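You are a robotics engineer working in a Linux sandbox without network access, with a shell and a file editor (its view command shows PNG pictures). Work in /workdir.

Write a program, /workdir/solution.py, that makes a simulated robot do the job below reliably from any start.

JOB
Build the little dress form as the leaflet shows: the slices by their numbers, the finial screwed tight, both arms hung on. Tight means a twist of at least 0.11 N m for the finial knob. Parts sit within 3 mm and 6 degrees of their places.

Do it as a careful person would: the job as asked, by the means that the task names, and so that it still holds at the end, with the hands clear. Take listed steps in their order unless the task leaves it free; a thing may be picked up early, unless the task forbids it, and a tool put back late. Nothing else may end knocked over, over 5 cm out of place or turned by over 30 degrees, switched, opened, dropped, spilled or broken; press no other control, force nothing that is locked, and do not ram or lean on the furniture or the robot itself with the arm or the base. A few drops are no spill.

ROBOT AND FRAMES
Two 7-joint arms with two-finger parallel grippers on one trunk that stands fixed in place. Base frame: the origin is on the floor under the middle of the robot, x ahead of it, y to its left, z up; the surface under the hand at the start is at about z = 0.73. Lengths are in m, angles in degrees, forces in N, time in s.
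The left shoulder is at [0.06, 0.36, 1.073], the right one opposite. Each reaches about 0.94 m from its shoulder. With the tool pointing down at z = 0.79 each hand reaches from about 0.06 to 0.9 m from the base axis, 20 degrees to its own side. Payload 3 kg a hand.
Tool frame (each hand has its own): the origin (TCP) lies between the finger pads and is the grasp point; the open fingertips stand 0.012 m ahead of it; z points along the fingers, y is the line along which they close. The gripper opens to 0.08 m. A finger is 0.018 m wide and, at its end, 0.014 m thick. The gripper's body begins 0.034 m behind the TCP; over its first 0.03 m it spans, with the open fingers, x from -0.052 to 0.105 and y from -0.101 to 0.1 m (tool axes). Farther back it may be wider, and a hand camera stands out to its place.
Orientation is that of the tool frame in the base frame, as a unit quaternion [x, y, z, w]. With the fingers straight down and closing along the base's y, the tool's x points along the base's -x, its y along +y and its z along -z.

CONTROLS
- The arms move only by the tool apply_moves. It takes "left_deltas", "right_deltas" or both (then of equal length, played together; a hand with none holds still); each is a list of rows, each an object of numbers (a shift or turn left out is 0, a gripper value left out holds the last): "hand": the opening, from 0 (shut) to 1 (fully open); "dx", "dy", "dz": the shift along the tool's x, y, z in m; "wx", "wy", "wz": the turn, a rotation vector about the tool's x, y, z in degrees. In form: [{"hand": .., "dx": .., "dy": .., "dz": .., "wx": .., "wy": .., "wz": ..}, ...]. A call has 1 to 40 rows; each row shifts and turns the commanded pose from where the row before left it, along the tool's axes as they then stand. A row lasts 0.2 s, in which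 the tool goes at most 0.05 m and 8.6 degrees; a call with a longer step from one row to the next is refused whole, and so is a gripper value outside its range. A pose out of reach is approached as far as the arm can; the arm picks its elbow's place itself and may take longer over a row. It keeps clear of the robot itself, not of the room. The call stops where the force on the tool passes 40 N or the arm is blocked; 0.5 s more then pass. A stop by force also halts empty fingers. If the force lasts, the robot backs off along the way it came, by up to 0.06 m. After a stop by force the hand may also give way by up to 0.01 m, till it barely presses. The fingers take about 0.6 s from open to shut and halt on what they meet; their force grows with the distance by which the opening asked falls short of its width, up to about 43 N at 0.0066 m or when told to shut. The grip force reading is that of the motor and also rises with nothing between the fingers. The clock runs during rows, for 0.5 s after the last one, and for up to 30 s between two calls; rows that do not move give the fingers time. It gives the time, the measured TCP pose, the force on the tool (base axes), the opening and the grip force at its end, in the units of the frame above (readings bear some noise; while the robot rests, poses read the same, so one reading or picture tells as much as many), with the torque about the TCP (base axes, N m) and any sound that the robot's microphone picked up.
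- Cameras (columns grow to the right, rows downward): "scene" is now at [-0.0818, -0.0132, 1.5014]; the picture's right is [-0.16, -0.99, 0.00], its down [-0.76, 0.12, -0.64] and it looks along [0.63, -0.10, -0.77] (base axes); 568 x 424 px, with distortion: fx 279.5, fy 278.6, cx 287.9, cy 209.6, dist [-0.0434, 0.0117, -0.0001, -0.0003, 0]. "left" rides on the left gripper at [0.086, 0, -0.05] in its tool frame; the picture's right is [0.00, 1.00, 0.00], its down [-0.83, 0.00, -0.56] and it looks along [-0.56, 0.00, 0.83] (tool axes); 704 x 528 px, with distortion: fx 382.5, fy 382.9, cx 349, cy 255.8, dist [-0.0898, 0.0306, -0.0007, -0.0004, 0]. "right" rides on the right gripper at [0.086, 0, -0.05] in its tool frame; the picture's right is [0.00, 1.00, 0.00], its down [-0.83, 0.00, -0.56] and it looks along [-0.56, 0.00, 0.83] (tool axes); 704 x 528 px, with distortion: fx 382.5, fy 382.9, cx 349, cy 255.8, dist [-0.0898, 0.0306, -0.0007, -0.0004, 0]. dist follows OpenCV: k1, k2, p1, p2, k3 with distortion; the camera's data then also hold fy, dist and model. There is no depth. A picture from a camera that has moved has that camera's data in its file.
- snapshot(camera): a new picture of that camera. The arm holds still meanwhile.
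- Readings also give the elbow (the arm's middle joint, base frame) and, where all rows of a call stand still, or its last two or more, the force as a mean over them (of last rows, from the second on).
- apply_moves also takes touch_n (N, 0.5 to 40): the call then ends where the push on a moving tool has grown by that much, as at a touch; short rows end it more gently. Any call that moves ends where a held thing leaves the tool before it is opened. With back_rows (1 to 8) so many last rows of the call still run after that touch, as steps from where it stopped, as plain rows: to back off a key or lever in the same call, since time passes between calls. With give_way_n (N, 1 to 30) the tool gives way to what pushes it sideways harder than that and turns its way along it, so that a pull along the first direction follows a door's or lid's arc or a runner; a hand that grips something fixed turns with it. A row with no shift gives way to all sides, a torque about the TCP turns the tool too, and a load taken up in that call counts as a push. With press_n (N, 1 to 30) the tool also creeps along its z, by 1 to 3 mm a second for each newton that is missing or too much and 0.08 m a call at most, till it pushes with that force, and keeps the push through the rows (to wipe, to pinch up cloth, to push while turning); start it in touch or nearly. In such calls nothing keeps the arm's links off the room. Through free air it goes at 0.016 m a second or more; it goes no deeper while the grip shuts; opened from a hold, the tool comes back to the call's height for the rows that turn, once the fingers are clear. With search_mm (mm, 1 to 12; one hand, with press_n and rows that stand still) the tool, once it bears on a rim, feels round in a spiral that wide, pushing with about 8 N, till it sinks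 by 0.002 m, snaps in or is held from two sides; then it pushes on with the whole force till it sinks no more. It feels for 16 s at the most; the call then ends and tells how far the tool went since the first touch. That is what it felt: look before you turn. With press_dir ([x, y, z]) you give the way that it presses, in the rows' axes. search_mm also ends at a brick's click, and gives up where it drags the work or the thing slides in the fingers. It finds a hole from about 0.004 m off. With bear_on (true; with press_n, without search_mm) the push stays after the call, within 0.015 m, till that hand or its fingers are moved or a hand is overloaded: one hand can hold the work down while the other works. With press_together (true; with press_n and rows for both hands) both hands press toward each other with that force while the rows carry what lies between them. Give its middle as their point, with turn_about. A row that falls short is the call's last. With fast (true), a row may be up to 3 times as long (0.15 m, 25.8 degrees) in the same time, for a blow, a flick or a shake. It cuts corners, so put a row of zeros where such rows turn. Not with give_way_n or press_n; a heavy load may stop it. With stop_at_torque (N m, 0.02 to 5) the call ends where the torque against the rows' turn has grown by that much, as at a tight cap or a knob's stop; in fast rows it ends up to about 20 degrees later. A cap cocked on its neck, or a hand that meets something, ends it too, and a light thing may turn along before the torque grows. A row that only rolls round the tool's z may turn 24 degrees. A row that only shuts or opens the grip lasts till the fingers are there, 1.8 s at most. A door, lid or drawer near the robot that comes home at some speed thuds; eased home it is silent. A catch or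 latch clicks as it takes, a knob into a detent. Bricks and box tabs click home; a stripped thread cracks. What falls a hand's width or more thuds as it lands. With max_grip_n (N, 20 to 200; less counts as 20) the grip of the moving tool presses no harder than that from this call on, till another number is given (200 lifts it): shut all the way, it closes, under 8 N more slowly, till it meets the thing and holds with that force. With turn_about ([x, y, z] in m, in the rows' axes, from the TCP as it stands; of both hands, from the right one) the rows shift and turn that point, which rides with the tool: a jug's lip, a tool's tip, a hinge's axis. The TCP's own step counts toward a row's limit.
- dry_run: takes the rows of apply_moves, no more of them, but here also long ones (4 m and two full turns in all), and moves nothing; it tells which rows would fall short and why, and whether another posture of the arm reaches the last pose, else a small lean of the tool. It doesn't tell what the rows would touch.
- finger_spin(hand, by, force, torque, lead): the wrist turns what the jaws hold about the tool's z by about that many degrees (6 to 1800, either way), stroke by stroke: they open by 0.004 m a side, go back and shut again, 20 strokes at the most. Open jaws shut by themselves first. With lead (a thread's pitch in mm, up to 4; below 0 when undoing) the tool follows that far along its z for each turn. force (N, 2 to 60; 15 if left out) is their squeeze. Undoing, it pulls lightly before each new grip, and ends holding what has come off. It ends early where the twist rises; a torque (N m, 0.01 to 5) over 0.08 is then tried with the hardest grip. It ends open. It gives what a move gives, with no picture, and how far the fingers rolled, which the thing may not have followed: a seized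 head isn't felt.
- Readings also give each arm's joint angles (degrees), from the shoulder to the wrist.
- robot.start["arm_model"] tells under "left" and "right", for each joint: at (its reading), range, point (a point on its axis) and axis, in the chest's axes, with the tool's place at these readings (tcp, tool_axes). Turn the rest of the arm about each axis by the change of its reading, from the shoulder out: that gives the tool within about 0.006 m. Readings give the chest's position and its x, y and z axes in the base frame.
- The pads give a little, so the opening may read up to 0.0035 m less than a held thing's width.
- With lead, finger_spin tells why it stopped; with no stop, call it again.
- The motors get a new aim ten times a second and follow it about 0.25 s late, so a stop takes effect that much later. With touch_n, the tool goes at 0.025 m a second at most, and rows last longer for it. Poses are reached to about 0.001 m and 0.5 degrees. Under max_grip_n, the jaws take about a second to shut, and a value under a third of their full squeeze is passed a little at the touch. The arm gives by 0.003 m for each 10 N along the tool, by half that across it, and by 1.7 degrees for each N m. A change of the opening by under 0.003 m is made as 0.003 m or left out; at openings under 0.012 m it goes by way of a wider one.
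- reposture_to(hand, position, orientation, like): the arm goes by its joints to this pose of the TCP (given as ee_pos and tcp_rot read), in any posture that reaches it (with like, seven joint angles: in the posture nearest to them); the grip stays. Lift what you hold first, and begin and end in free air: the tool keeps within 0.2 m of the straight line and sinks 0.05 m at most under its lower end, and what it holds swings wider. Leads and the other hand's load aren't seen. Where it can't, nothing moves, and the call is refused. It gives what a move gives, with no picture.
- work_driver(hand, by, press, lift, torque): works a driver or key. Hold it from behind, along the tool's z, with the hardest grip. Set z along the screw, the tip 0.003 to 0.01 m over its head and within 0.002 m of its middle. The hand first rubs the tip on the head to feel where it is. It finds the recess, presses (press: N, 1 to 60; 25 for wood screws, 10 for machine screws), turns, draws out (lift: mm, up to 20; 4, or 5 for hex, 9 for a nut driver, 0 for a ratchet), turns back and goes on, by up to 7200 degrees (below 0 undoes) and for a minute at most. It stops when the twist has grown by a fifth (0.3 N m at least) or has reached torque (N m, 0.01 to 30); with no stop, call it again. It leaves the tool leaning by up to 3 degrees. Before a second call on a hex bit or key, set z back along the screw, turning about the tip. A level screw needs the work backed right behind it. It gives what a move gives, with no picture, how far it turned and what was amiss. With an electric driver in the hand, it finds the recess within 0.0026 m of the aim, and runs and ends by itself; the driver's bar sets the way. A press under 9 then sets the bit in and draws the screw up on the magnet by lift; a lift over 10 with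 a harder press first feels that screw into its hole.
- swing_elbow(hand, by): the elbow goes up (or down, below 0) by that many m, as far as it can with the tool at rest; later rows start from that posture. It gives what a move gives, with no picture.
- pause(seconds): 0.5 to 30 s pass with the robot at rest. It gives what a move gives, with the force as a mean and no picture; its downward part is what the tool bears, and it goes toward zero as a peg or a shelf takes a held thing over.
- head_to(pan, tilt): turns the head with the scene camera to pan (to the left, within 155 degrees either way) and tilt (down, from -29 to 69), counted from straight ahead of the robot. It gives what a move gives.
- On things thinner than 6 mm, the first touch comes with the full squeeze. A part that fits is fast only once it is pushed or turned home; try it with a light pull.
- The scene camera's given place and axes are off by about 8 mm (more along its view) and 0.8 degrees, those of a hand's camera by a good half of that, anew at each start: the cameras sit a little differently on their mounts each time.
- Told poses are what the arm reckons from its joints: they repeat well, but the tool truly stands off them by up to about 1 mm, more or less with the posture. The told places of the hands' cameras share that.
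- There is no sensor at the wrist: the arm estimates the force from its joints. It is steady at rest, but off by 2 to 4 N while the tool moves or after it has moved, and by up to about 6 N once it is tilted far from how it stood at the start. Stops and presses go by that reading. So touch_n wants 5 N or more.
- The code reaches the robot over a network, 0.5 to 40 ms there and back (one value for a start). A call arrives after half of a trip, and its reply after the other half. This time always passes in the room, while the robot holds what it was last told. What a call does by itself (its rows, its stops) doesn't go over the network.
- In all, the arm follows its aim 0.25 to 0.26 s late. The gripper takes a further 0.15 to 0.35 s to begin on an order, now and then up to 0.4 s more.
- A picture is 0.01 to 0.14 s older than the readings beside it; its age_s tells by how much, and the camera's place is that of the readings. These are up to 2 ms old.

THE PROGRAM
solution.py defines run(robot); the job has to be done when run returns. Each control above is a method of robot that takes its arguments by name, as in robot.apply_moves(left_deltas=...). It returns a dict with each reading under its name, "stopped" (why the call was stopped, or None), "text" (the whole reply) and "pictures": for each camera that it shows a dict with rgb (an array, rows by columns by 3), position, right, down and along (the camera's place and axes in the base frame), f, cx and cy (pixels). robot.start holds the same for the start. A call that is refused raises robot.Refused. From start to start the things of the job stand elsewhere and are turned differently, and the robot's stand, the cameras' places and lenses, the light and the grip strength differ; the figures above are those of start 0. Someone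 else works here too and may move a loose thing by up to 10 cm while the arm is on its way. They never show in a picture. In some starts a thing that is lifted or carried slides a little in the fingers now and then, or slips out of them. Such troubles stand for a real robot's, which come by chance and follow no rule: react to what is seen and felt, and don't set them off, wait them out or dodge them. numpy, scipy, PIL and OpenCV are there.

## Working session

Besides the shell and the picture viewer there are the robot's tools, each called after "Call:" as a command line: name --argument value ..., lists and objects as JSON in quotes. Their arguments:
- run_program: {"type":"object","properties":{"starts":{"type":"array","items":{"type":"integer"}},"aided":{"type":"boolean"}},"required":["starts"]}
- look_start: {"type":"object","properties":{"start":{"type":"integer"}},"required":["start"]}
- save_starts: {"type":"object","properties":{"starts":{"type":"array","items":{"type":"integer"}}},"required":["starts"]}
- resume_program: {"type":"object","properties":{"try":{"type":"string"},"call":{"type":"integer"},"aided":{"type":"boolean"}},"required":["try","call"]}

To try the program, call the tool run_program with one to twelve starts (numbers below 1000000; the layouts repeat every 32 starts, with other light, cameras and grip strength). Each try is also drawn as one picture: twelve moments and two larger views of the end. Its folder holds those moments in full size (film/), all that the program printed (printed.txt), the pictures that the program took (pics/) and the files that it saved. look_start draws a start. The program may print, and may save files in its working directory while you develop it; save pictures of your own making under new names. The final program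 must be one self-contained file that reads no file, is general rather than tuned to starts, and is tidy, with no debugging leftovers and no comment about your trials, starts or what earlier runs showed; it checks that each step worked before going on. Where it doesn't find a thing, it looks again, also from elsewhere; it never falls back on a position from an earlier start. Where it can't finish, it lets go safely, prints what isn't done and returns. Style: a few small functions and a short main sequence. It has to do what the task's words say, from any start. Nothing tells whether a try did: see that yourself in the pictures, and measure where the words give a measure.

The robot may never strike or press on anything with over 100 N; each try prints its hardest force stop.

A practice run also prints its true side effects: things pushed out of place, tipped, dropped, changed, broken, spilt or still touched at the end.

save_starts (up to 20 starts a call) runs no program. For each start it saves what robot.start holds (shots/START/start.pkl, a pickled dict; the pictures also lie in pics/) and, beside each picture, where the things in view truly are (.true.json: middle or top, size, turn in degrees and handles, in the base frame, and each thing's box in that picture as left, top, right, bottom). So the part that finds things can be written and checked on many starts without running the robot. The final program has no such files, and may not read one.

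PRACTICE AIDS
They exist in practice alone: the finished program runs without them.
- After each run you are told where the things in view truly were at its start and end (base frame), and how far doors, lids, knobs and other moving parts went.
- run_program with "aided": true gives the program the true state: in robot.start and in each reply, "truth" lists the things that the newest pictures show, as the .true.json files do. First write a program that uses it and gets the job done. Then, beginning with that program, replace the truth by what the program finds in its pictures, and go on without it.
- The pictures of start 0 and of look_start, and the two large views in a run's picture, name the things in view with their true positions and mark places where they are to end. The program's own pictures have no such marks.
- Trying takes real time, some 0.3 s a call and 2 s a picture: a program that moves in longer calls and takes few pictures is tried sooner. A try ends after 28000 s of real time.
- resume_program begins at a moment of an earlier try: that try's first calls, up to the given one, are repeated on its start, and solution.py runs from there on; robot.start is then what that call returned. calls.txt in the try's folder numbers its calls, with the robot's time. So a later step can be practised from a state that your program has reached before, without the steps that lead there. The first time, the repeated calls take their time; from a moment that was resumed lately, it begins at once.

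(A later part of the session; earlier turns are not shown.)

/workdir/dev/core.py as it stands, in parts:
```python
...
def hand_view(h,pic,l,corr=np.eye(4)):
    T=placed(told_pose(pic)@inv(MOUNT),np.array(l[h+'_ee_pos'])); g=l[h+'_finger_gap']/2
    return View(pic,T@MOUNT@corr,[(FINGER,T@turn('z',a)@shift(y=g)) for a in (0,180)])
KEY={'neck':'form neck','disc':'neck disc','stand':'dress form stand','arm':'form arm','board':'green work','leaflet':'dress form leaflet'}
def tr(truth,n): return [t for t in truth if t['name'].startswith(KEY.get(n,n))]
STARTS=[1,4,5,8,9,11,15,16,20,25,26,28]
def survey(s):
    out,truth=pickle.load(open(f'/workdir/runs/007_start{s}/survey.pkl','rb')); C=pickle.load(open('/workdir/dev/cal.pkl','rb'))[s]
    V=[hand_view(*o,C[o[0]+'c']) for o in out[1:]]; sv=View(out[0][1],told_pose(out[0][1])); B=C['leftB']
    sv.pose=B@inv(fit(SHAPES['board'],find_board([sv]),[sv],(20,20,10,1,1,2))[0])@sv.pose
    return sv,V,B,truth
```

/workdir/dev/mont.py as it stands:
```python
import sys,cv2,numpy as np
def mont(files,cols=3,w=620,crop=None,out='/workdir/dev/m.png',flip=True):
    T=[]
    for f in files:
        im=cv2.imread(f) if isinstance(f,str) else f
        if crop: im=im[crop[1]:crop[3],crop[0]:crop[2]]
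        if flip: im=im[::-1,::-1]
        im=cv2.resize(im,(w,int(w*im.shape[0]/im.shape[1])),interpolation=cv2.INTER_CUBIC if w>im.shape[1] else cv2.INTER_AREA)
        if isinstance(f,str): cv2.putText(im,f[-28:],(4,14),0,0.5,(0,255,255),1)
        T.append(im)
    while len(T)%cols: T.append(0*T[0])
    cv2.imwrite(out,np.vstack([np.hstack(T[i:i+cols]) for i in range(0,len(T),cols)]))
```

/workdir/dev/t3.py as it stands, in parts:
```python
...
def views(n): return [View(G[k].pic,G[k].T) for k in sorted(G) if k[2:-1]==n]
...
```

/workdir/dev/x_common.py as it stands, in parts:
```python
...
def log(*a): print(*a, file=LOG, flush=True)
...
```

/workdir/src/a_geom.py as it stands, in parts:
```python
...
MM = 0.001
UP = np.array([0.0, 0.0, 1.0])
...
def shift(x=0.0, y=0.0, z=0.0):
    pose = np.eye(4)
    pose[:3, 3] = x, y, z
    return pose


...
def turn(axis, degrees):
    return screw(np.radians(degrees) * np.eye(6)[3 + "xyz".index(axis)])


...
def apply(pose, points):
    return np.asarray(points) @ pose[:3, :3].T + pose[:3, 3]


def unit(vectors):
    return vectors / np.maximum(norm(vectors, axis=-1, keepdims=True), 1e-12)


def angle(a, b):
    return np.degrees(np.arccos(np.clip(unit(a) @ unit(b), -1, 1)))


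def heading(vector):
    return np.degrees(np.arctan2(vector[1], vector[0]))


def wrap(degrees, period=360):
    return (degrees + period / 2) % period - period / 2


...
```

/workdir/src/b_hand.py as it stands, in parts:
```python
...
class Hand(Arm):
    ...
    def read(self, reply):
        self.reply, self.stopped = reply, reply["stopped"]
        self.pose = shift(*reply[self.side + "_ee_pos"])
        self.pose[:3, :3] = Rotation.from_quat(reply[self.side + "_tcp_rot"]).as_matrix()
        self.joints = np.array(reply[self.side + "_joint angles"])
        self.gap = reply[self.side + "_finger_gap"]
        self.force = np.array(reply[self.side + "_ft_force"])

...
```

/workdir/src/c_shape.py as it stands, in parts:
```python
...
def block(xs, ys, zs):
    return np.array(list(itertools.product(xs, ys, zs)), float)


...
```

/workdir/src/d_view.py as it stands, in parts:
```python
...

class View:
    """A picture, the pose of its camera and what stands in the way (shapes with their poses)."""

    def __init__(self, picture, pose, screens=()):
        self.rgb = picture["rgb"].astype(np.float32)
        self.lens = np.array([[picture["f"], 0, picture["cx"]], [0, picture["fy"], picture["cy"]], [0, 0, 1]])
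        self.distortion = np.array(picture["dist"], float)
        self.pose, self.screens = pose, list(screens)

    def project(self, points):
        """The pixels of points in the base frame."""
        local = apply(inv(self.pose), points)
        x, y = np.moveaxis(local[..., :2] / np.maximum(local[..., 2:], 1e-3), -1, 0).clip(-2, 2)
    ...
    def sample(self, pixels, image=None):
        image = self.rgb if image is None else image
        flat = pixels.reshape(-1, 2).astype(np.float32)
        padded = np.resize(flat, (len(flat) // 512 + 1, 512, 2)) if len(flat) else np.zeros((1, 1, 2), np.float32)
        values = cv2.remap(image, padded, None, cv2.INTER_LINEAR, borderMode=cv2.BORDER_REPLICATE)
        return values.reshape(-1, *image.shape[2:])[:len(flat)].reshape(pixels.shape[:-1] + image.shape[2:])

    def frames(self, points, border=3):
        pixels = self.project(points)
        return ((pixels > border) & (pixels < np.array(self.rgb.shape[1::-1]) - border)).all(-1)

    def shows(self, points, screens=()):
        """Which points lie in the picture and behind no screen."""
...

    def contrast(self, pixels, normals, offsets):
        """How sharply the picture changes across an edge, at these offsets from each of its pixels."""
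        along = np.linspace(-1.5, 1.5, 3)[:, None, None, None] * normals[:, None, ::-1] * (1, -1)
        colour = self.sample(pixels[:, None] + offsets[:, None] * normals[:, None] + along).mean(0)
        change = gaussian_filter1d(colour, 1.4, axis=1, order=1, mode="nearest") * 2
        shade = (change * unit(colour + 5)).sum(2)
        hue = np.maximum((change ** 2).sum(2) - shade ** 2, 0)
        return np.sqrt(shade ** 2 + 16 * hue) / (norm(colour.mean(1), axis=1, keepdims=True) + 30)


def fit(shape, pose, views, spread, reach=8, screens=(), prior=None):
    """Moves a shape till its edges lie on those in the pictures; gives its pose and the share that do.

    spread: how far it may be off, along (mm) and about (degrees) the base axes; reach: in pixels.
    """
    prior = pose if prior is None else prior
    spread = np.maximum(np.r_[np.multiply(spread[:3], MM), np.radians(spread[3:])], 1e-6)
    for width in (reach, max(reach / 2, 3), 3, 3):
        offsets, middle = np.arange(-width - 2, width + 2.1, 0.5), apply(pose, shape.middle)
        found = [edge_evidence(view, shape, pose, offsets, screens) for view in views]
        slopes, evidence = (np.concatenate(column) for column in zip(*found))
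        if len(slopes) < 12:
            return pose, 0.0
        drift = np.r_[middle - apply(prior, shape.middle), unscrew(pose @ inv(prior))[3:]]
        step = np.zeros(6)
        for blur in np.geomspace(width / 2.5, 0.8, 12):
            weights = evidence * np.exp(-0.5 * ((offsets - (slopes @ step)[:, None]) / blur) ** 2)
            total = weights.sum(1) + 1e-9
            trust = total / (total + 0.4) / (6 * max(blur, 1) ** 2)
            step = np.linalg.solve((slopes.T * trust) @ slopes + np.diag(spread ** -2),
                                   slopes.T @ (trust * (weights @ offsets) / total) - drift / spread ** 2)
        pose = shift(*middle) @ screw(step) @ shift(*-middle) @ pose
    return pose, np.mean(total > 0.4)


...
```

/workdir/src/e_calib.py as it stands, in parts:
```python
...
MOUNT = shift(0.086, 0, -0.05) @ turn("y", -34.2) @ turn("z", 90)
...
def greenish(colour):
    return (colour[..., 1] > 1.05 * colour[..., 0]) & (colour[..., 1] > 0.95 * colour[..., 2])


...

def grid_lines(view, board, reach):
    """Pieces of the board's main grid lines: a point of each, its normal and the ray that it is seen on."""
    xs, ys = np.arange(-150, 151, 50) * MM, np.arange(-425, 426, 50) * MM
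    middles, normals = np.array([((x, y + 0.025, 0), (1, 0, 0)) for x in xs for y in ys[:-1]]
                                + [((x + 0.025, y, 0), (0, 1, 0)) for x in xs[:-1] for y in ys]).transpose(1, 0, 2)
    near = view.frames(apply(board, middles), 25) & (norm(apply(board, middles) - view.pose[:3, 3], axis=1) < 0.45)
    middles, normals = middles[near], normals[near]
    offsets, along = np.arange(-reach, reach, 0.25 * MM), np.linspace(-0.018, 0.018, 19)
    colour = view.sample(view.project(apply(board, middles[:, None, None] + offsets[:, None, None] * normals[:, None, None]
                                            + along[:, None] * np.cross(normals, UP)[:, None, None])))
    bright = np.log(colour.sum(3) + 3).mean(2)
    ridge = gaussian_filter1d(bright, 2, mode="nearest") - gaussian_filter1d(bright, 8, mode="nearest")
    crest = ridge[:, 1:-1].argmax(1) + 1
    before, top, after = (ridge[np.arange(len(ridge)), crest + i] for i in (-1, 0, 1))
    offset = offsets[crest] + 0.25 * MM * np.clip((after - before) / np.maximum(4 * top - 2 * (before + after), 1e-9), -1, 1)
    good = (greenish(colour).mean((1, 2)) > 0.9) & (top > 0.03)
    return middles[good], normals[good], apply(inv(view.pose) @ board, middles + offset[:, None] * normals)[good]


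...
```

View /workdir/dev/m.png

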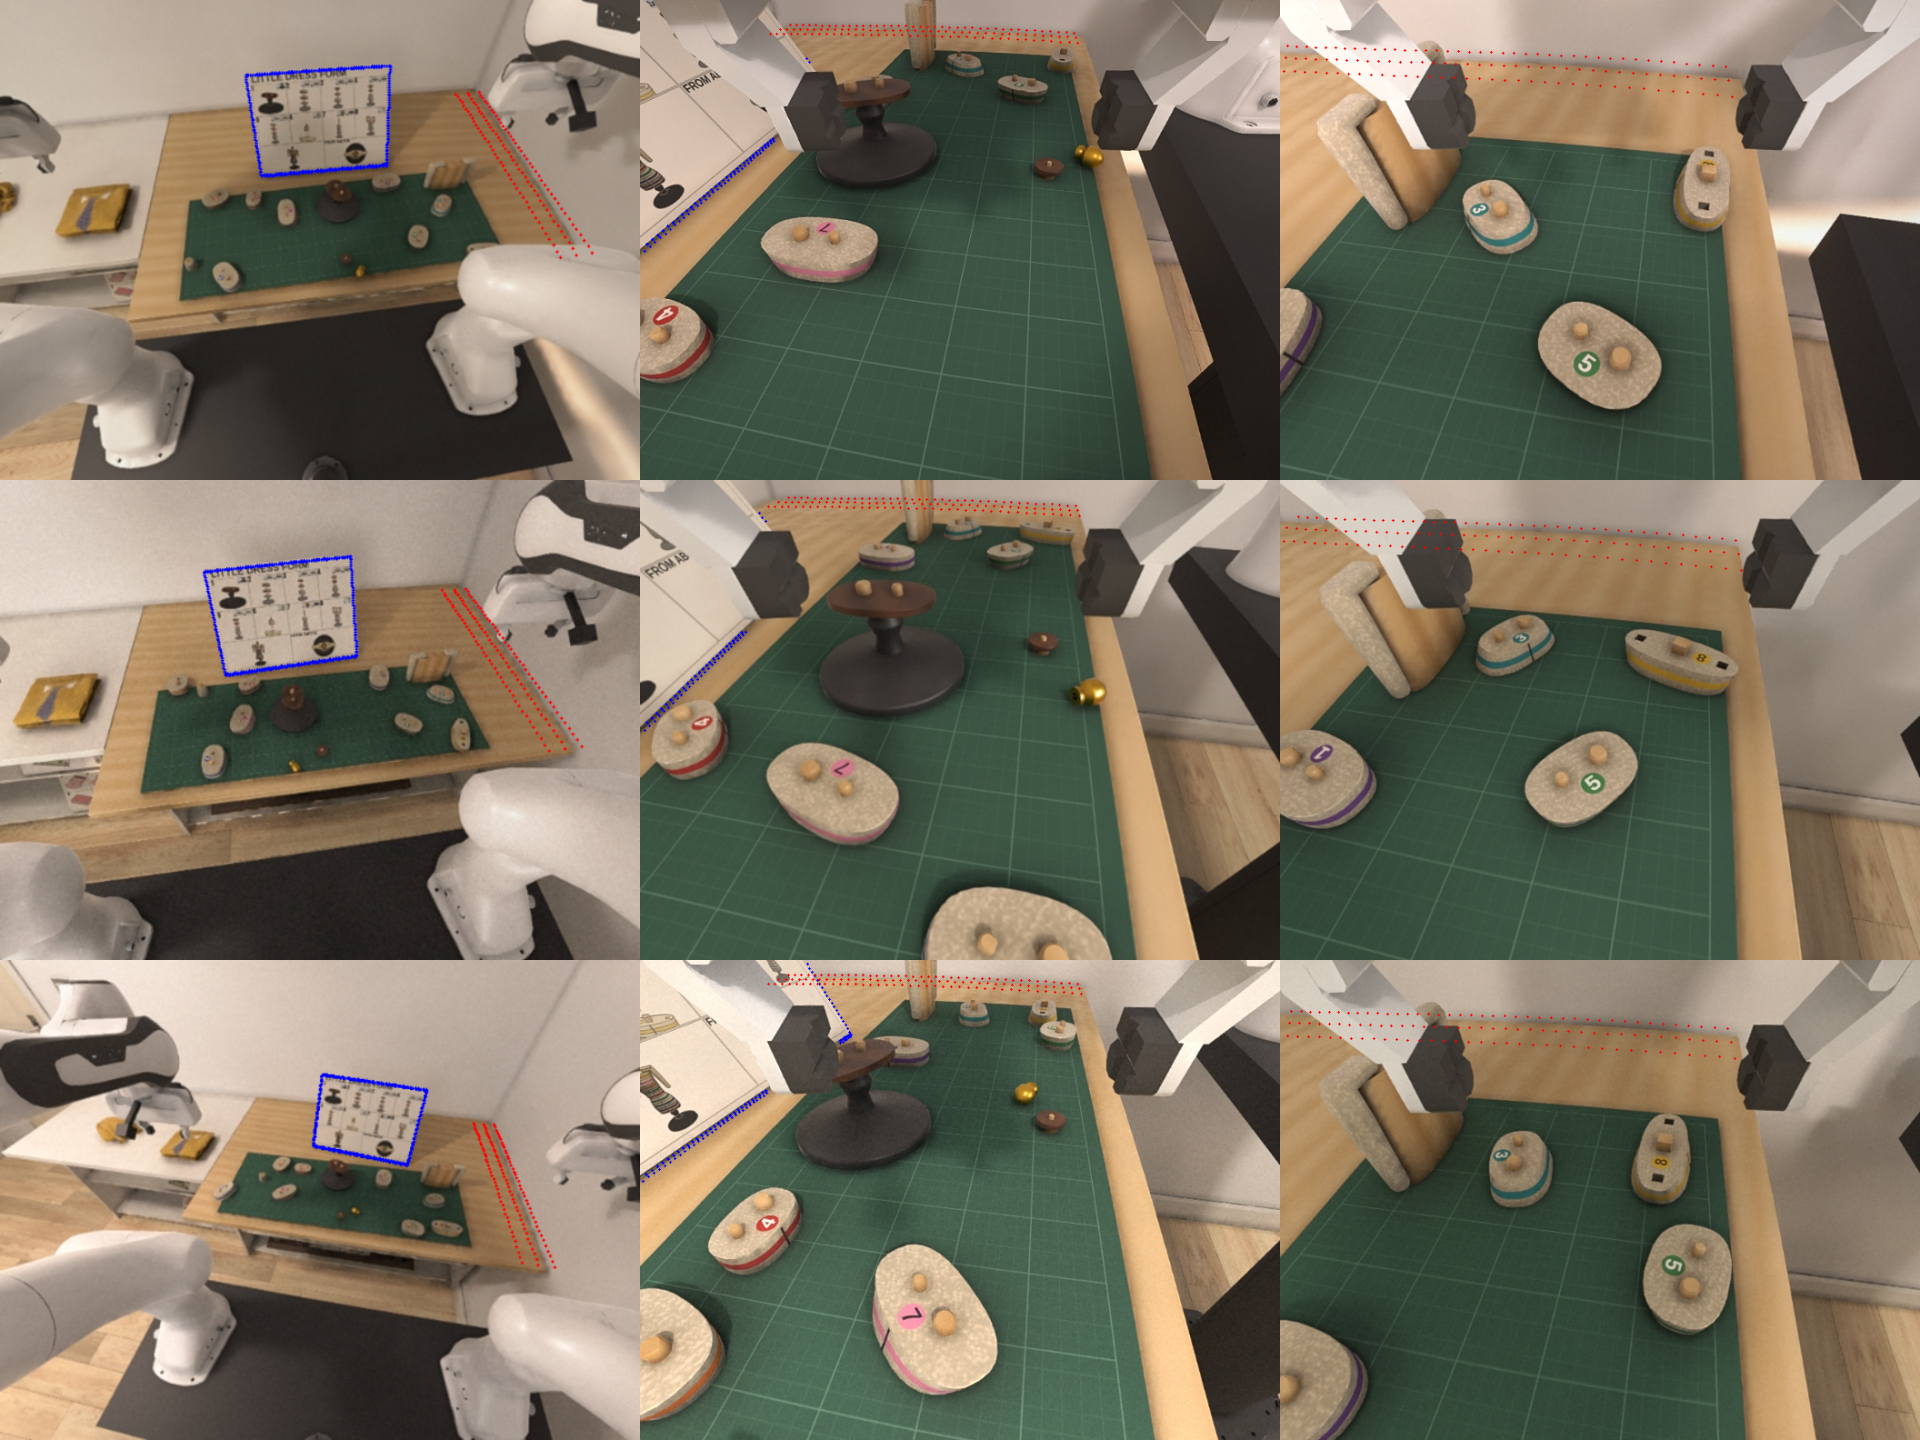

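```bash
cd /workdir; python3 - <<'E'
s=open('src/d_view.py').read()
s=s.replace('''class View:
    """A picture, the pose of its camera and what stands in the way (shapes with their poses)."""

    def __init__(self, picture, pose, screens=()):
''','''# For each material: the two ends of its range of tints (log red and log blue over green, counted from
# the board's green), the tolerance around them, and its least and greatest brightness.
TINTS = {"linen": ((0.43, 0.03), (0.46, 0.0), 0.04, 35, 255), "wood": ((0.53, -0.11), (0.62, -0.26), 0.05, 35, 255),
         "walnut": ((0.57, 0.03), (0.72, -0.06), 0.05, 0, 150), "black": ((0.38, 0.15), (0.44, 0.1), 0.08, 0, 120),
         "paper": ((0.38, 0.13), (0.42, 0.06), 0.04, 70, 255), "brass": ((0.57, -0.55), (0.68, -1.4), 0.1, 0, 255),
         "purple": ((0.56, 0.4), (0.8, 0.85), 0.08, 0, 255), "blue": ((0.27, 0.42), (-0.05, 0.75), 0.09, 0, 255),
         "teal": ((0.08, 0.14), (-0.55, 0.19), 0.045, 0, 255), "red": ((0.9, 0.04), (1.6, 0.08), 0.08, 0, 255),
         "lime": ((0.12, -0.16), (-0.2, -0.3), 0.055, 0, 255), "orange": ((0.76, -0.22), (1.0, -0.6), 0.07, 0, 255),
         "pink": ((0.7, 0.26), (0.92, 0.36), 0.06, 0, 255), "yellow": ((0.54, -0.48), (0.6, -1.1), 0.08, 0, 255)}


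def tint(colour):
    return np.log(colour[..., ::2] + 4) - np.log(colour[..., 1:2] + 4)


class View:
    """A picture, the pose and colour cast of its camera, and the shapes (with poses) that screen it."""

    def __init__(self, picture, pose, cast=None, screens=()):
''').replace("self.pose, self.screens = pose, list(screens)","self.pose, self.cast, self.screens, self.maps = pose, cast, list(screens), {}")
s=s.replace('''    def contrast(self''','''    def likeness(self, material):
        """For each pixel, how much it looks like that material (0 to 1)."""
        if material not in self.maps:
            first, last, tolerance, dark, bright = TINTS[material]
            smooth, way = cv2.GaussianBlur(self.rgb, (0, 0), 0.7), np.subtract(last, first, dtype=np.float32)
            off = tint(smooth) - np.float32(self.cast + first)
            off -= (off @ way / (way @ way)).clip(0, 1)[..., None] * way
            lit = (smooth[..., 1] >= dark) & (smooth[..., 1] <= bright)
            self.maps[material] = np.exp(-(off[..., 0] ** 2 + off[..., 1] ** 2) / np.float32(2 * tolerance ** 2)) * lit
        return self.maps[material]

    def contrast(self''')
s=s.replace('''    for width in (reach, max(reach / 2, 3), 3, 3):''','''    for width in (reach, max(reach / 2, 3), 3):''')
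s=s.replace("return pose, np.mean(total > 0.4)","return pose, np.mean(np.max(evidence * (abs(offsets - (slopes @ step)[:, None]) < 0.6), axis=1))")
open('src/d_view.py','w').write(s)
s=open('src/e_calib.py').read()
s=s.replace('''def grid_lines(''','''def colour_cast(views, board):
    """The tint of the board's green in these views."""
    points = apply(board, SHAPES["board"].points)
    colours = np.concatenate([view.sample(view.project(points[view.shows(points)])) for view in views])
    return np.median(tint(colours[greenish(colours)]), axis=0)


def grid_lines(''')
open('src/e_calib.py','w').write(s)
s=open('dev/core.py').read()
s=s.replace("T@MOUNT@corr,[","T@MOUNT@corr,None,[").replace("    return sv,V,B,truth","    for W in (V[:5],V[5:],[sv]):\n        c=colour_cast(W,B)\n        for v in W: v.cast=c\n    return sv,V,B,truth")
open('dev/core.py','w').write(s)
E
cat > src/f_search.py <<'E'


# ---------------------------------------------------------------- finding parts

# For each kind of part: the material that gives it away, and the ways it can lie.
UPRIGHT = np.eye(4)
KINDS = {name: (colour, [UPRIGHT]) for name, colour in SLICES.items()}
KINDS.update(stand=("walnut", [UPRIGHT]), disc=("walnut", [UPRIGHT]), neck=("brass", [UPRIGHT, turn("y", 97)]),
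             finial=("brass", [turn("y", 84), UPRIGHT]), arm=("linen", [turn("x", 90), turn("x", -90)]))


def colour_match(shape, pose, views, shifts=np.zeros((1, 3)), screens=()):
    """How well the pictures show the shape's materials where they should, for each shift of it (0 to 1)."""
    found = {}
    for view in views:
        points = apply(pose, shape.points)
        facing = (shape.normals @ pose[:3, :3].T * unit(view.pose[:3, 3] - points)).sum(1) > 0.35
        for material in np.unique(shape.materials[facing]):
            own = points[facing & (shape.materials == material)]
            own = own[::len(own) // 30 + 1]
            own = own[view.shows(own, screens)]
            if len(own) > 2:
                likeness = view.sample(view.project(own + shifts[:, None]), view.likeness(material))
                found.setdefault(material, []).append(likeness)
    means = [np.hstack(likeness).mean(1) + 0.03 for likeness in found.values()]
    return np.exp(np.log(means).mean(0)) if means else np.zeros(len(shifts))


def colour_spots(material, views, plane, size):
    """The places in a level plane (a grid of points) where most of the material shows."""
    votes, count = np.zeros(plane.shape[:2]), np.full(plane.shape[:2], 0.3)
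    for view in views:
        weight = view.frames(plane) * (0.3 / norm(plane - view.pose[:3, 3], axis=2)).clip(0, 1) ** 3
        votes, count = votes + weight * view.sample(view.project(plane), view.likeness(material)), count + weight
    votes = cv2.GaussianBlur(votes / count, (0, 0), size / norm(plane[0, 1] - plane[0, 0]))
    peaks = (votes == cv2.dilate(votes, np.ones((9, 9)))) & (votes > 0.02)
    return plane[peaks][np.argsort(-votes[peaks])[:6]]


def judge(shape, pose, views, spread, reach=8, screens=()):
    """Fits the shape; gives how well the pictures bear it out (0 to 1), and its pose."""
    pose, edges = fit(shape, pose, views, spread, reach, screens)
    return edges * colour_match(shape, pose, views, screens=[(shape, pose), *screens])[0], pose


def nearest(views, point, count=3):
    seeing = [view for view in views if view.frames(point, 20) and view.shows(point[None])[0]]
    return sorted(seeing, key=lambda view: norm(view.pose[:3, 3] - point))[:count]


def search(kind, views, area):
    """Looks for a part that lies within an area (a grid of points); gives its rating and pose."""
    shape, (key, rests), guesses = SHAPES[kind], KINDS[kind], []
    shifts = block(*[np.arange(-9, 10, 3)] * 2, (0,)) * MM
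    for rest in rests:
        rest = shift(z=-apply(rest, shape.corners)[:, 2].min()) @ rest
        marks = apply(rest, shape.points[(shape.materials == key) & (shape.normals @ rest[2, :3] > 0.6)])
        mark, round_ = marks.mean(0), kind in ("neck", "disc", "finial") and rest[2, 2] > 0.9
        for spot in colour_spots(key, views, area + mark[2] * UP, max(3 * MM, marks.std(0).mean())):
            close, best = nearest(views, spot, 2), (0, None)
            for yaw in (0,) if round_ else range(0, 360, 15):
                pose = shift(*spot) @ turn("z", yaw) @ shift(*-mark) @ rest
                match = colour_match(shape, pose, close, shifts)
                if match.max() > best[0]:
                    best = match.max(), shift(*shifts[match.argmax()]) @ pose
            guesses.append(best)
    guesses = sorted(guesses, key=lambda guess: -guess[0])[:4]
    return max((judge(shape, pose, nearest(views, apply(pose, shape.middle)), (6, 6, 4, 6, 6, 10), 10)
                for match, pose in guesses if match > max(0.15, 0.6 * guesses[0][0])),
               key=lambda result: result[0], default=(0.0, None))


def grid_around(pose, depth, width):
    x, y = np.meshgrid(np.arange(-depth, depth, 4 * MM), np.arange(-width, width, 4 * MM))
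    return apply(pose, np.dstack([x, y, np.zeros_like(x)]))
E
cd dev; cat > t10.py <<'E'
from core import *
import core
J=core.judge; log=[]
def judge2(*a,**k):
    r=J(*a,**k); log.append(r); return r
core.judge=judge2
for s in [int(a) for a in sys.argv[1:]] or STARTS:
    sv,V,B,truth=survey(s); t0=time.time(); o=[]
    for n in list(SLICES)+['stand','neck','disc','finial']:
        t=tr(truth,n)[0]; log.clear(); q,P=search(n,V,grid_around(B@shift(.02),.26,.58))
        if P is None: o.append(n+' NONE'); continue
        e=(apply(P,SHAPES[n].middle)-t['centre'])*1e3; ey=wrap(heading(P[:3,0])-t['yaw']) if n not in('neck','disc','finial') else 0; et=angle(P[:3,2],UP)-t['tilt']
        sec=max([r[0] for r in log if norm(apply(r[1],SHAPES[n].middle)-apply(P,SHAPES[n].middle))>.015],default=0)
        o.append('%s %.2f%s'%(n[:4],q,'/%.2f'%sec if sec else '')+(' BAD %s %.0f %.0f'%(e.round(1),ey,et) if norm(e)>2 or abs(ey)>2 or abs(et)>4 else ''))
    print(s,'%.0fs'%(time.time()-t0),' | '.join(o),flush=True)
E
python3 t10.py
```

```text
1 9s hem 0.05 BAD [-21.8  -8.7  -1.3] 56 3 | hip 0.77 | bell 0.69 | wais 0.73 | midr 0.68 | rib 0.69 | bust 0.74 | shou 0.59/0.05 | stan 0.60 | neck 0.67/0.19 | disc 0.30/0.07 BAD [-0.6 -3.6 -4.9] 0 6 | fini 0.52 BAD [-2.1  1.3 -1.1] 0 -89
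4 9s hem 0.77 | hip 0.68 | bell 0.64 | wais 0.70 | midr 0.62 | rib 0.64 | bust 0.80 | shou 0.56 | stan 0.54 BAD [ 1.6 -0.   0.5] 180 1 | neck 0.68/0.19 | disc 0.68/0.13 | fini 0.44/0.06 BAD [ 0.5 -0.2  1. ] 0 -87
5 12s hem 0.80 | hip 0.64 | bell 0.65 | wais 0.74 | midr 0.68 | rib 0.09/0.06 BAD [ -2.7 -33.2   1.1] -177 -3 | bust 0.79 | shou 0.54 | stan 0.63 BAD [-0.5  0.3  2. ] -1 0 | neck 0.70/0.23 | disc 0.30/0.18 BAD [-0.2  4.7 -5.1] 0 1 | fini 0.71
8 9s hem 0.77 | hip 0.67 | bell 0.64 | wais 0.05 BAD [-12.5  19.7  -3.2] 42 3 | midr 0.61 | rib 0.68 | bust 0.79 | shou 0.52/0.07 | stan 0.60/0.11 | neck 0.23/0.22 BAD [ 319.5 -609.1   12. ] 0 4 | disc 0.70/0.13 | fini 0.35 BAD [-2.9 -4.6 -1.7] 0 -89
9 10s hem 0.80 | hip 0.72 | bell 0.67 | wais 0.75 | midr 0.63 | rib 0.56 BAD [1.8 0.9 0.4] 1 1 | bust 0.76 | shou 0.49 | stan 0.57 | neck 0.76/0.17 BAD [1.3 1.  1.2] 0 1 | disc 0.59/0.16 | fini 0.54 BAD [ 3.1  0.6 -0.8] 0 -76
11 11s hem 0.79 | hip 0.52 | bell 0.14/0.05 BAD [-5.4  0.8 -1.6] 26 8 | wais 0.61 | midr 0.65 | rib 0.60 | bust 0.73 | shou 0.48 | stan 0.57 | neck 0.21/0.19 BAD [354.6 662.1  -5.9] 0 95 | disc 0.58 | fini 0.49/0.12
15 12s hem 0.73 | hip 0.71 | bell 0.12/0.06 BAD [-11.4   1.3  -2.1] 48 6 | wais 0.67 | midr 0.66 | rib 0.05/0.05 BAD [ -61.2 -707.4   -0. ] 123 -7 | bust 0.83 | shou 0.54 | stan 0.09/0.03 BAD [-16.7   9.3   1. ] 120 4 | neck 0.57/0.22 | disc 0.26/0.08 BAD [-0.3 -4.7 -7.1] 0 10 | fini 0.47/0.18 BAD [-2.2 -1.4 -1.9] 0 -82
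16 9s hem 0.71 | hip 0.72 | bell 0.66 | wais 0.70 | midr 0.69 | rib 0.57 | bust 0.77 | shou 0.56 | stan 0.67/0.13 | neck 0.21/0.19 BAD [-226.2 -328.    -1.2] 0 2 | disc 0.71 | fini 0.48/0.14 BAD [-2.2  0.   2.9] 0 -7
20 10s hem 0.78 | hip 0.64 | bell 0.08 BAD [-11.3  13.9  -2.9] 65 3 | wais 0.61 | midr 0.67 | rib 0.07/0.06 BAD [ -1.8 -70.2   2.9] -53 -8 | bust 0.73 | shou 0.53 | stan 0.60 BAD [-1.6 -0.4  1.5] 0 0 | neck 0.77/0.17 | disc 0.16/0.06 BAD [ -1.2 -10.2 -11.9] 0 2 | fini 0.45/0.17 BAD [-0.7  0.2 -0.8] 0 -88
25 12s hem 0.73 | hip 0.66 | bell 0.70 | wais 0.09 BAD [-17.   -5.3   0.7] 102 -9 | midr 0.66 | rib 0.57 | bust 0.79 | shou 0.49 | stan 0.68 | neck 0.70/0.18 | disc 0.71/0.14 | fini 0.29/0.24 BAD [-12.3   7.4   6.5] 0 -9
26 14s hem 0.70 | hip 0.21 BAD [ 1.5  1.9 -6. ] 2 -3 | bell 0.66 | wais 0.67 | midr 0.66 | rib 0.71 | bust 0.76 | shou 0.51 | stan 0.62 | neck 0.21/0.13 BAD [-121.3 -656.6    1.7] 0 1 | disc 0.30/0.12 BAD [ 0.6 -5.  -6.5] 0 2 | fini 0.53/0.11 BAD [0.9 0.1 0.8] 0 -85
28 10s hem 0.74 | hip 0.73 | bell 0.10 BAD [-11.6  18.4   2.1] 103 14 | wais 0.70 | midr 0.64 | rib 0.69 | bust 0.78 | shou 0.50/0.04 | stan 0.52 | neck 0.65/0.19 | disc 0.32/0.17 BAD [ 0.7 -5.3 -5. ] 0 2 | fini 0.60 BAD [-1.3  1.  -1.9] 0 -87
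```

```bash
cd /workdir; ls; ls src dev runs; wc -l src/*; cat src/a_geom.py src/b_arm.py src/b_hand.py
```

```text
__pycache__
dev
pics
runs
shots
solution.py
src
start0
dev:
cal.pkl
calib0.py
cam0.py
col.pkl
core.py
e_mech.py
e_survey.py
e_t.py
g2.py
g3.py
g4.py
geo.pkl
geo.py
lib0.py
m.png
m2.png
mk.sh
mont.py
refine.py
t1.py
t10.py
t2.py
t3.py
t4.py
t5.py
t6.py
t7.py
t8.py
t9.py
truth.py
x_common.py

runs:
002_start1
004_start0
005_start0
006_start0
007_start1
007_start11
007_start15
007_start16
007_start20
007_start25
007_start26
007_start28
007_start4
007_start5
007_start8
007_start9
008_start1
009_start1
010_start1
011_start1

src:
a_geom.py
b_arm.py
b_hand.py
c_shape.py
d_view.py
e_calib.py
f_search.py
   67 src/a_geom.py
   60 src/b_arm.py
   57 src/b_hand.py
  123 src/c_shape.py
  131 src/d_view.py
   90 src/e_calib.py
   75 src/f_search.py
  603 total
import itertools

import cv2
import numpy as np
from numpy.linalg import inv, norm
from scipy.ndimage import gaussian_filter1d, maximum_filter1d
from scipy.optimize import least_squares
from scipy.spatial import ConvexHull
from scipy.spatial.transform import Rotation

MM = 0.001
UP = np.array([0.0, 0.0, 1.0])


class Trouble(Exception):
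    """A step did not work out."""


# ---------------------------------------------------------------- poses (4 x 4 matrices)

def shift(x=0.0, y=0.0, z=0.0):
    pose = np.eye(4)
    pose[:3, 3] = x, y, z
    return pose


def screw(six):
    """The pose of a shift and a rotation vector."""
    pose = shift(*six[:3])
    pose[:3, :3] = cv2.Rodrigues(np.array(six[3:6], float))[0]
    return pose


def unscrew(pose):
    return np.r_[pose[:3, 3], Rotation.from_matrix(pose[:3, :3]).as_rotvec()]


def turn(axis, degrees):
    return screw(np.radians(degrees) * np.eye(6)[3 + "xyz".index(axis)])


def placed(pose, position):
    """The same orientation at another position."""
    return shift(*(position - pose[:3, 3])) @ pose


def apply(pose, points):
    return np.asarray(points) @ pose[:3, :3].T + pose[:3, 3]


def unit(vectors):
    return vectors / np.maximum(norm(vectors, axis=-1, keepdims=True), 1e-12)


def angle(a, b):
    return np.degrees(np.arccos(np.clip(unit(a) @ unit(b), -1, 1)))


def heading(vector):
    return np.degrees(np.arctan2(vector[1], vector[0]))


def wrap(degrees, period=360):
    return (degrees + period / 2) % period - period / 2


DOWN = turn("y", 180)


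# ---------------------------------------------------------------- the arms' kinematics

JOINT_RANGE = np.array([[-164, -99, -164, 6, -164, -33, -209], [164, 99, 164, 174, 164, 179, 119]])
JOINT_MARGIN = np.array([10, 8, 10, 3, 10, 8, 9])
UPPER_ARM, FOREARM, WRIST = (0.0825, 0, 0.316), (-0.0825, 0, 0.384), (-0.088, 0, 0.207)


class Arm:
    """Joint angles (degrees, as they read) and poses of one arm."""

    def __init__(self, sign):
        self.sign = sign
        self.shoulder = np.array([0.06, 0.36 * sign, 1.073])
        self.mirror = np.array([-sign, 1, -sign, 1, -sign, 1, -sign])

    def forward(self, joints):
        """The poses of the elbow, the wrist and the tool."""
        q = joints * self.mirror
        elbow = (shift(*self.shoulder) @ turn("z", q[0]) @ turn("y", q[1]) @ turn("z", q[2])
                 @ shift(*UPPER_ARM) @ turn("y", q[3]))
        wrist = elbow @ shift(*FOREARM) @ turn("z", q[4]) @ turn("y", q[5])
        return elbow, wrist, wrist @ shift(*WRIST) @ turn("z", q[6])

    def solutions(self, pose, rolls):
        """All postures that reach the pose with these last joint angles; NaN where there is none."""
        def about(axis, angles):
            return Rotation.from_rotvec(np.outer(np.nan_to_num(angles), np.eye(3)[axis]))

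        q7 = np.tile(np.radians(rolls), 2)
        wrist = Rotation.from_matrix(pose[:3, :3]) * about(2, -q7)
        line = wrist.inv().apply(pose[:3, 3] - self.shoulder) - WRIST
        upper, fore = norm(UPPER_ARM), norm(FOREARM)
        with np.errstate(all="ignore"):
            bend = np.arccos(((line ** 2).sum(1) - upper ** 2 - fore ** 2) / (2 * upper * fore))
            q4 = bend + np.arctan2(UPPER_ARM[0], UPPER_ARM[2]) - np.arctan2(FOREARM[0], FOREARM[2])
            reach = about(1, -q4).apply(UPPER_ARM) + FOREARM
            q5 = np.arcsin(-line[:, 1] / reach[:, 0])
        q5[len(rolls):] = np.pi - q5[len(rolls):]
        q6 = np.arctan2(reach[:, 0] * np.cos(q5), reach[:, 2]) - np.arctan2(line[:, 0], line[:, 2])
        m = (wrist * about(1, -q6) * about(2, -q5) * about(1, -q4)).as_matrix()
        q = np.degrees(np.c_[np.arctan2(m[:, 1, 2], m[:, 0, 2]), np.arccos(np.clip(m[:, 2, 2], -1, 1)),
                             np.arctan2(m[:, 2, 1], -m[:, 2, 0]), q4, q5, q6, q7])
        q = np.array([q, q * [1, -1, 1, 1, 1, 1, 1] + [180, 0, 180, 0, 0, 0, 0]]) * self.mirror
        return wrap(q - JOINT_RANGE.mean(0)) + JOINT_RANGE.mean(0)

    def postures(self, poses):
        """The easiest postures for a short straight move through the poses, and their strain."""
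        outward = (poses[0][:3, 3] - self.shoulder) @ poses[0][:3, :3]
        rolls = 180 - heading(outward) + np.arange(-180, 180, 3)
        q = np.array([self.solutions(pose, rolls) for pose in poses])
        swapped = abs(q[:, ::-1] - q[0]).sum(3) < abs(q - q[0]).sum(3)
        q = np.where(swapped[..., None], q[:, ::-1], q).reshape(len(poses), -1, 7)
        room = np.minimum(q - JOINT_RANGE[0], JOINT_RANGE[1] - q) - JOINT_MARGIN
        with np.errstate(invalid="ignore"):
            fine = (room > 0).all((0, 2)) & (q[..., 3] > 40).all(0) & (np.ptp(q, axis=0) < 50).all(1)
        strain = (abs(q[..., [2, 4]]).sum(2) / 100 + np.exp(-room.clip(0) / 8).sum(2)).max(0)
        best = np.argmin(np.where(fine, strain, np.inf))
        return (q[:, best], strain[best]) if fine[best] else (None, np.inf)


# ---------------------------------------------------------------- the hands

def glide(start, goal, step=0.04):
    """The poses of a straight move, one for each row."""
    way, spin = goal[:3, 3] - start[:3, 3], unscrew(inv(start) @ goal)[3:]
    count = int(np.ceil(max(norm(way) / step, np.degrees(norm(spin)) / 7, 1e-3)))
    return [shift(*share * way) @ start @ screw(np.r_[0, 0, 0, share * spin])
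            for share in np.arange(1, count + 1) / count]


def rows_through(poses):
    steps = [unscrew(inv(a) @ b) for a, b in zip(poses, poses[1:])]
    return [dict(zip(("dx", "dy", "dz", "wx", "wy", "wz"),
                     np.r_[step[:3], np.degrees(step[3:])].tolist())) for step in steps]


class Hand(Arm):
    """One arm with its gripper and camera."""

    def __init__(self, robot, side):
        super().__init__(1 if side == "left" else -1)
        self.robot, self.side = robot, side
        self.read(robot.start)
        self.aim = self.pose

    def read(self, reply):
        self.reply, self.stopped = reply, reply["stopped"]
        self.pose = shift(*reply[self.side + "_ee_pos"])
        self.pose[:3, :3] = Rotation.from_quat(reply[self.side + "_tcp_rot"]).as_matrix()
        self.joints = np.array(reply[self.side + "_joint angles"])
        self.gap = reply[self.side + "_finger_gap"]
        self.force = np.array(reply[self.side + "_ft_force"])

    def play(self, rows, **options):
        self.read(self.robot.apply_moves(**{self.side + "_deltas": rows}, **options))

    def follow(self, poses, rest=2, **options):
        """Runs through the poses and stands still for some rows; True if nothing stopped it."""
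        self.play(rows_through([self.aim] + poses + poses[-1:] * rest), **options)
        self.aim = self.pose if self.stopped or "press_n" in options else poses[-1]
        return not self.stopped

    def move(self, goal, step=0.04, **options):
        return self.follow(glide(self.aim, goal, step), **options)

    def assume(self, joints):
        """Goes to a posture by the joints."""
        pose = self.forward(joints)[2]
        quaternion = Rotation.from_matrix(pose[:3, :3]).as_quat()
        self.read(self.robot.reposture_to(hand=self.side, position=pose[:3, 3].tolist(),
                                          orientation=quaternion.tolist(), like=joints.tolist()))
        self.aim = pose

    def fingers(self, gap, **options):
        self.play([{"hand": float(np.clip(gap / 0.08, 0, 1))}], **options)
```

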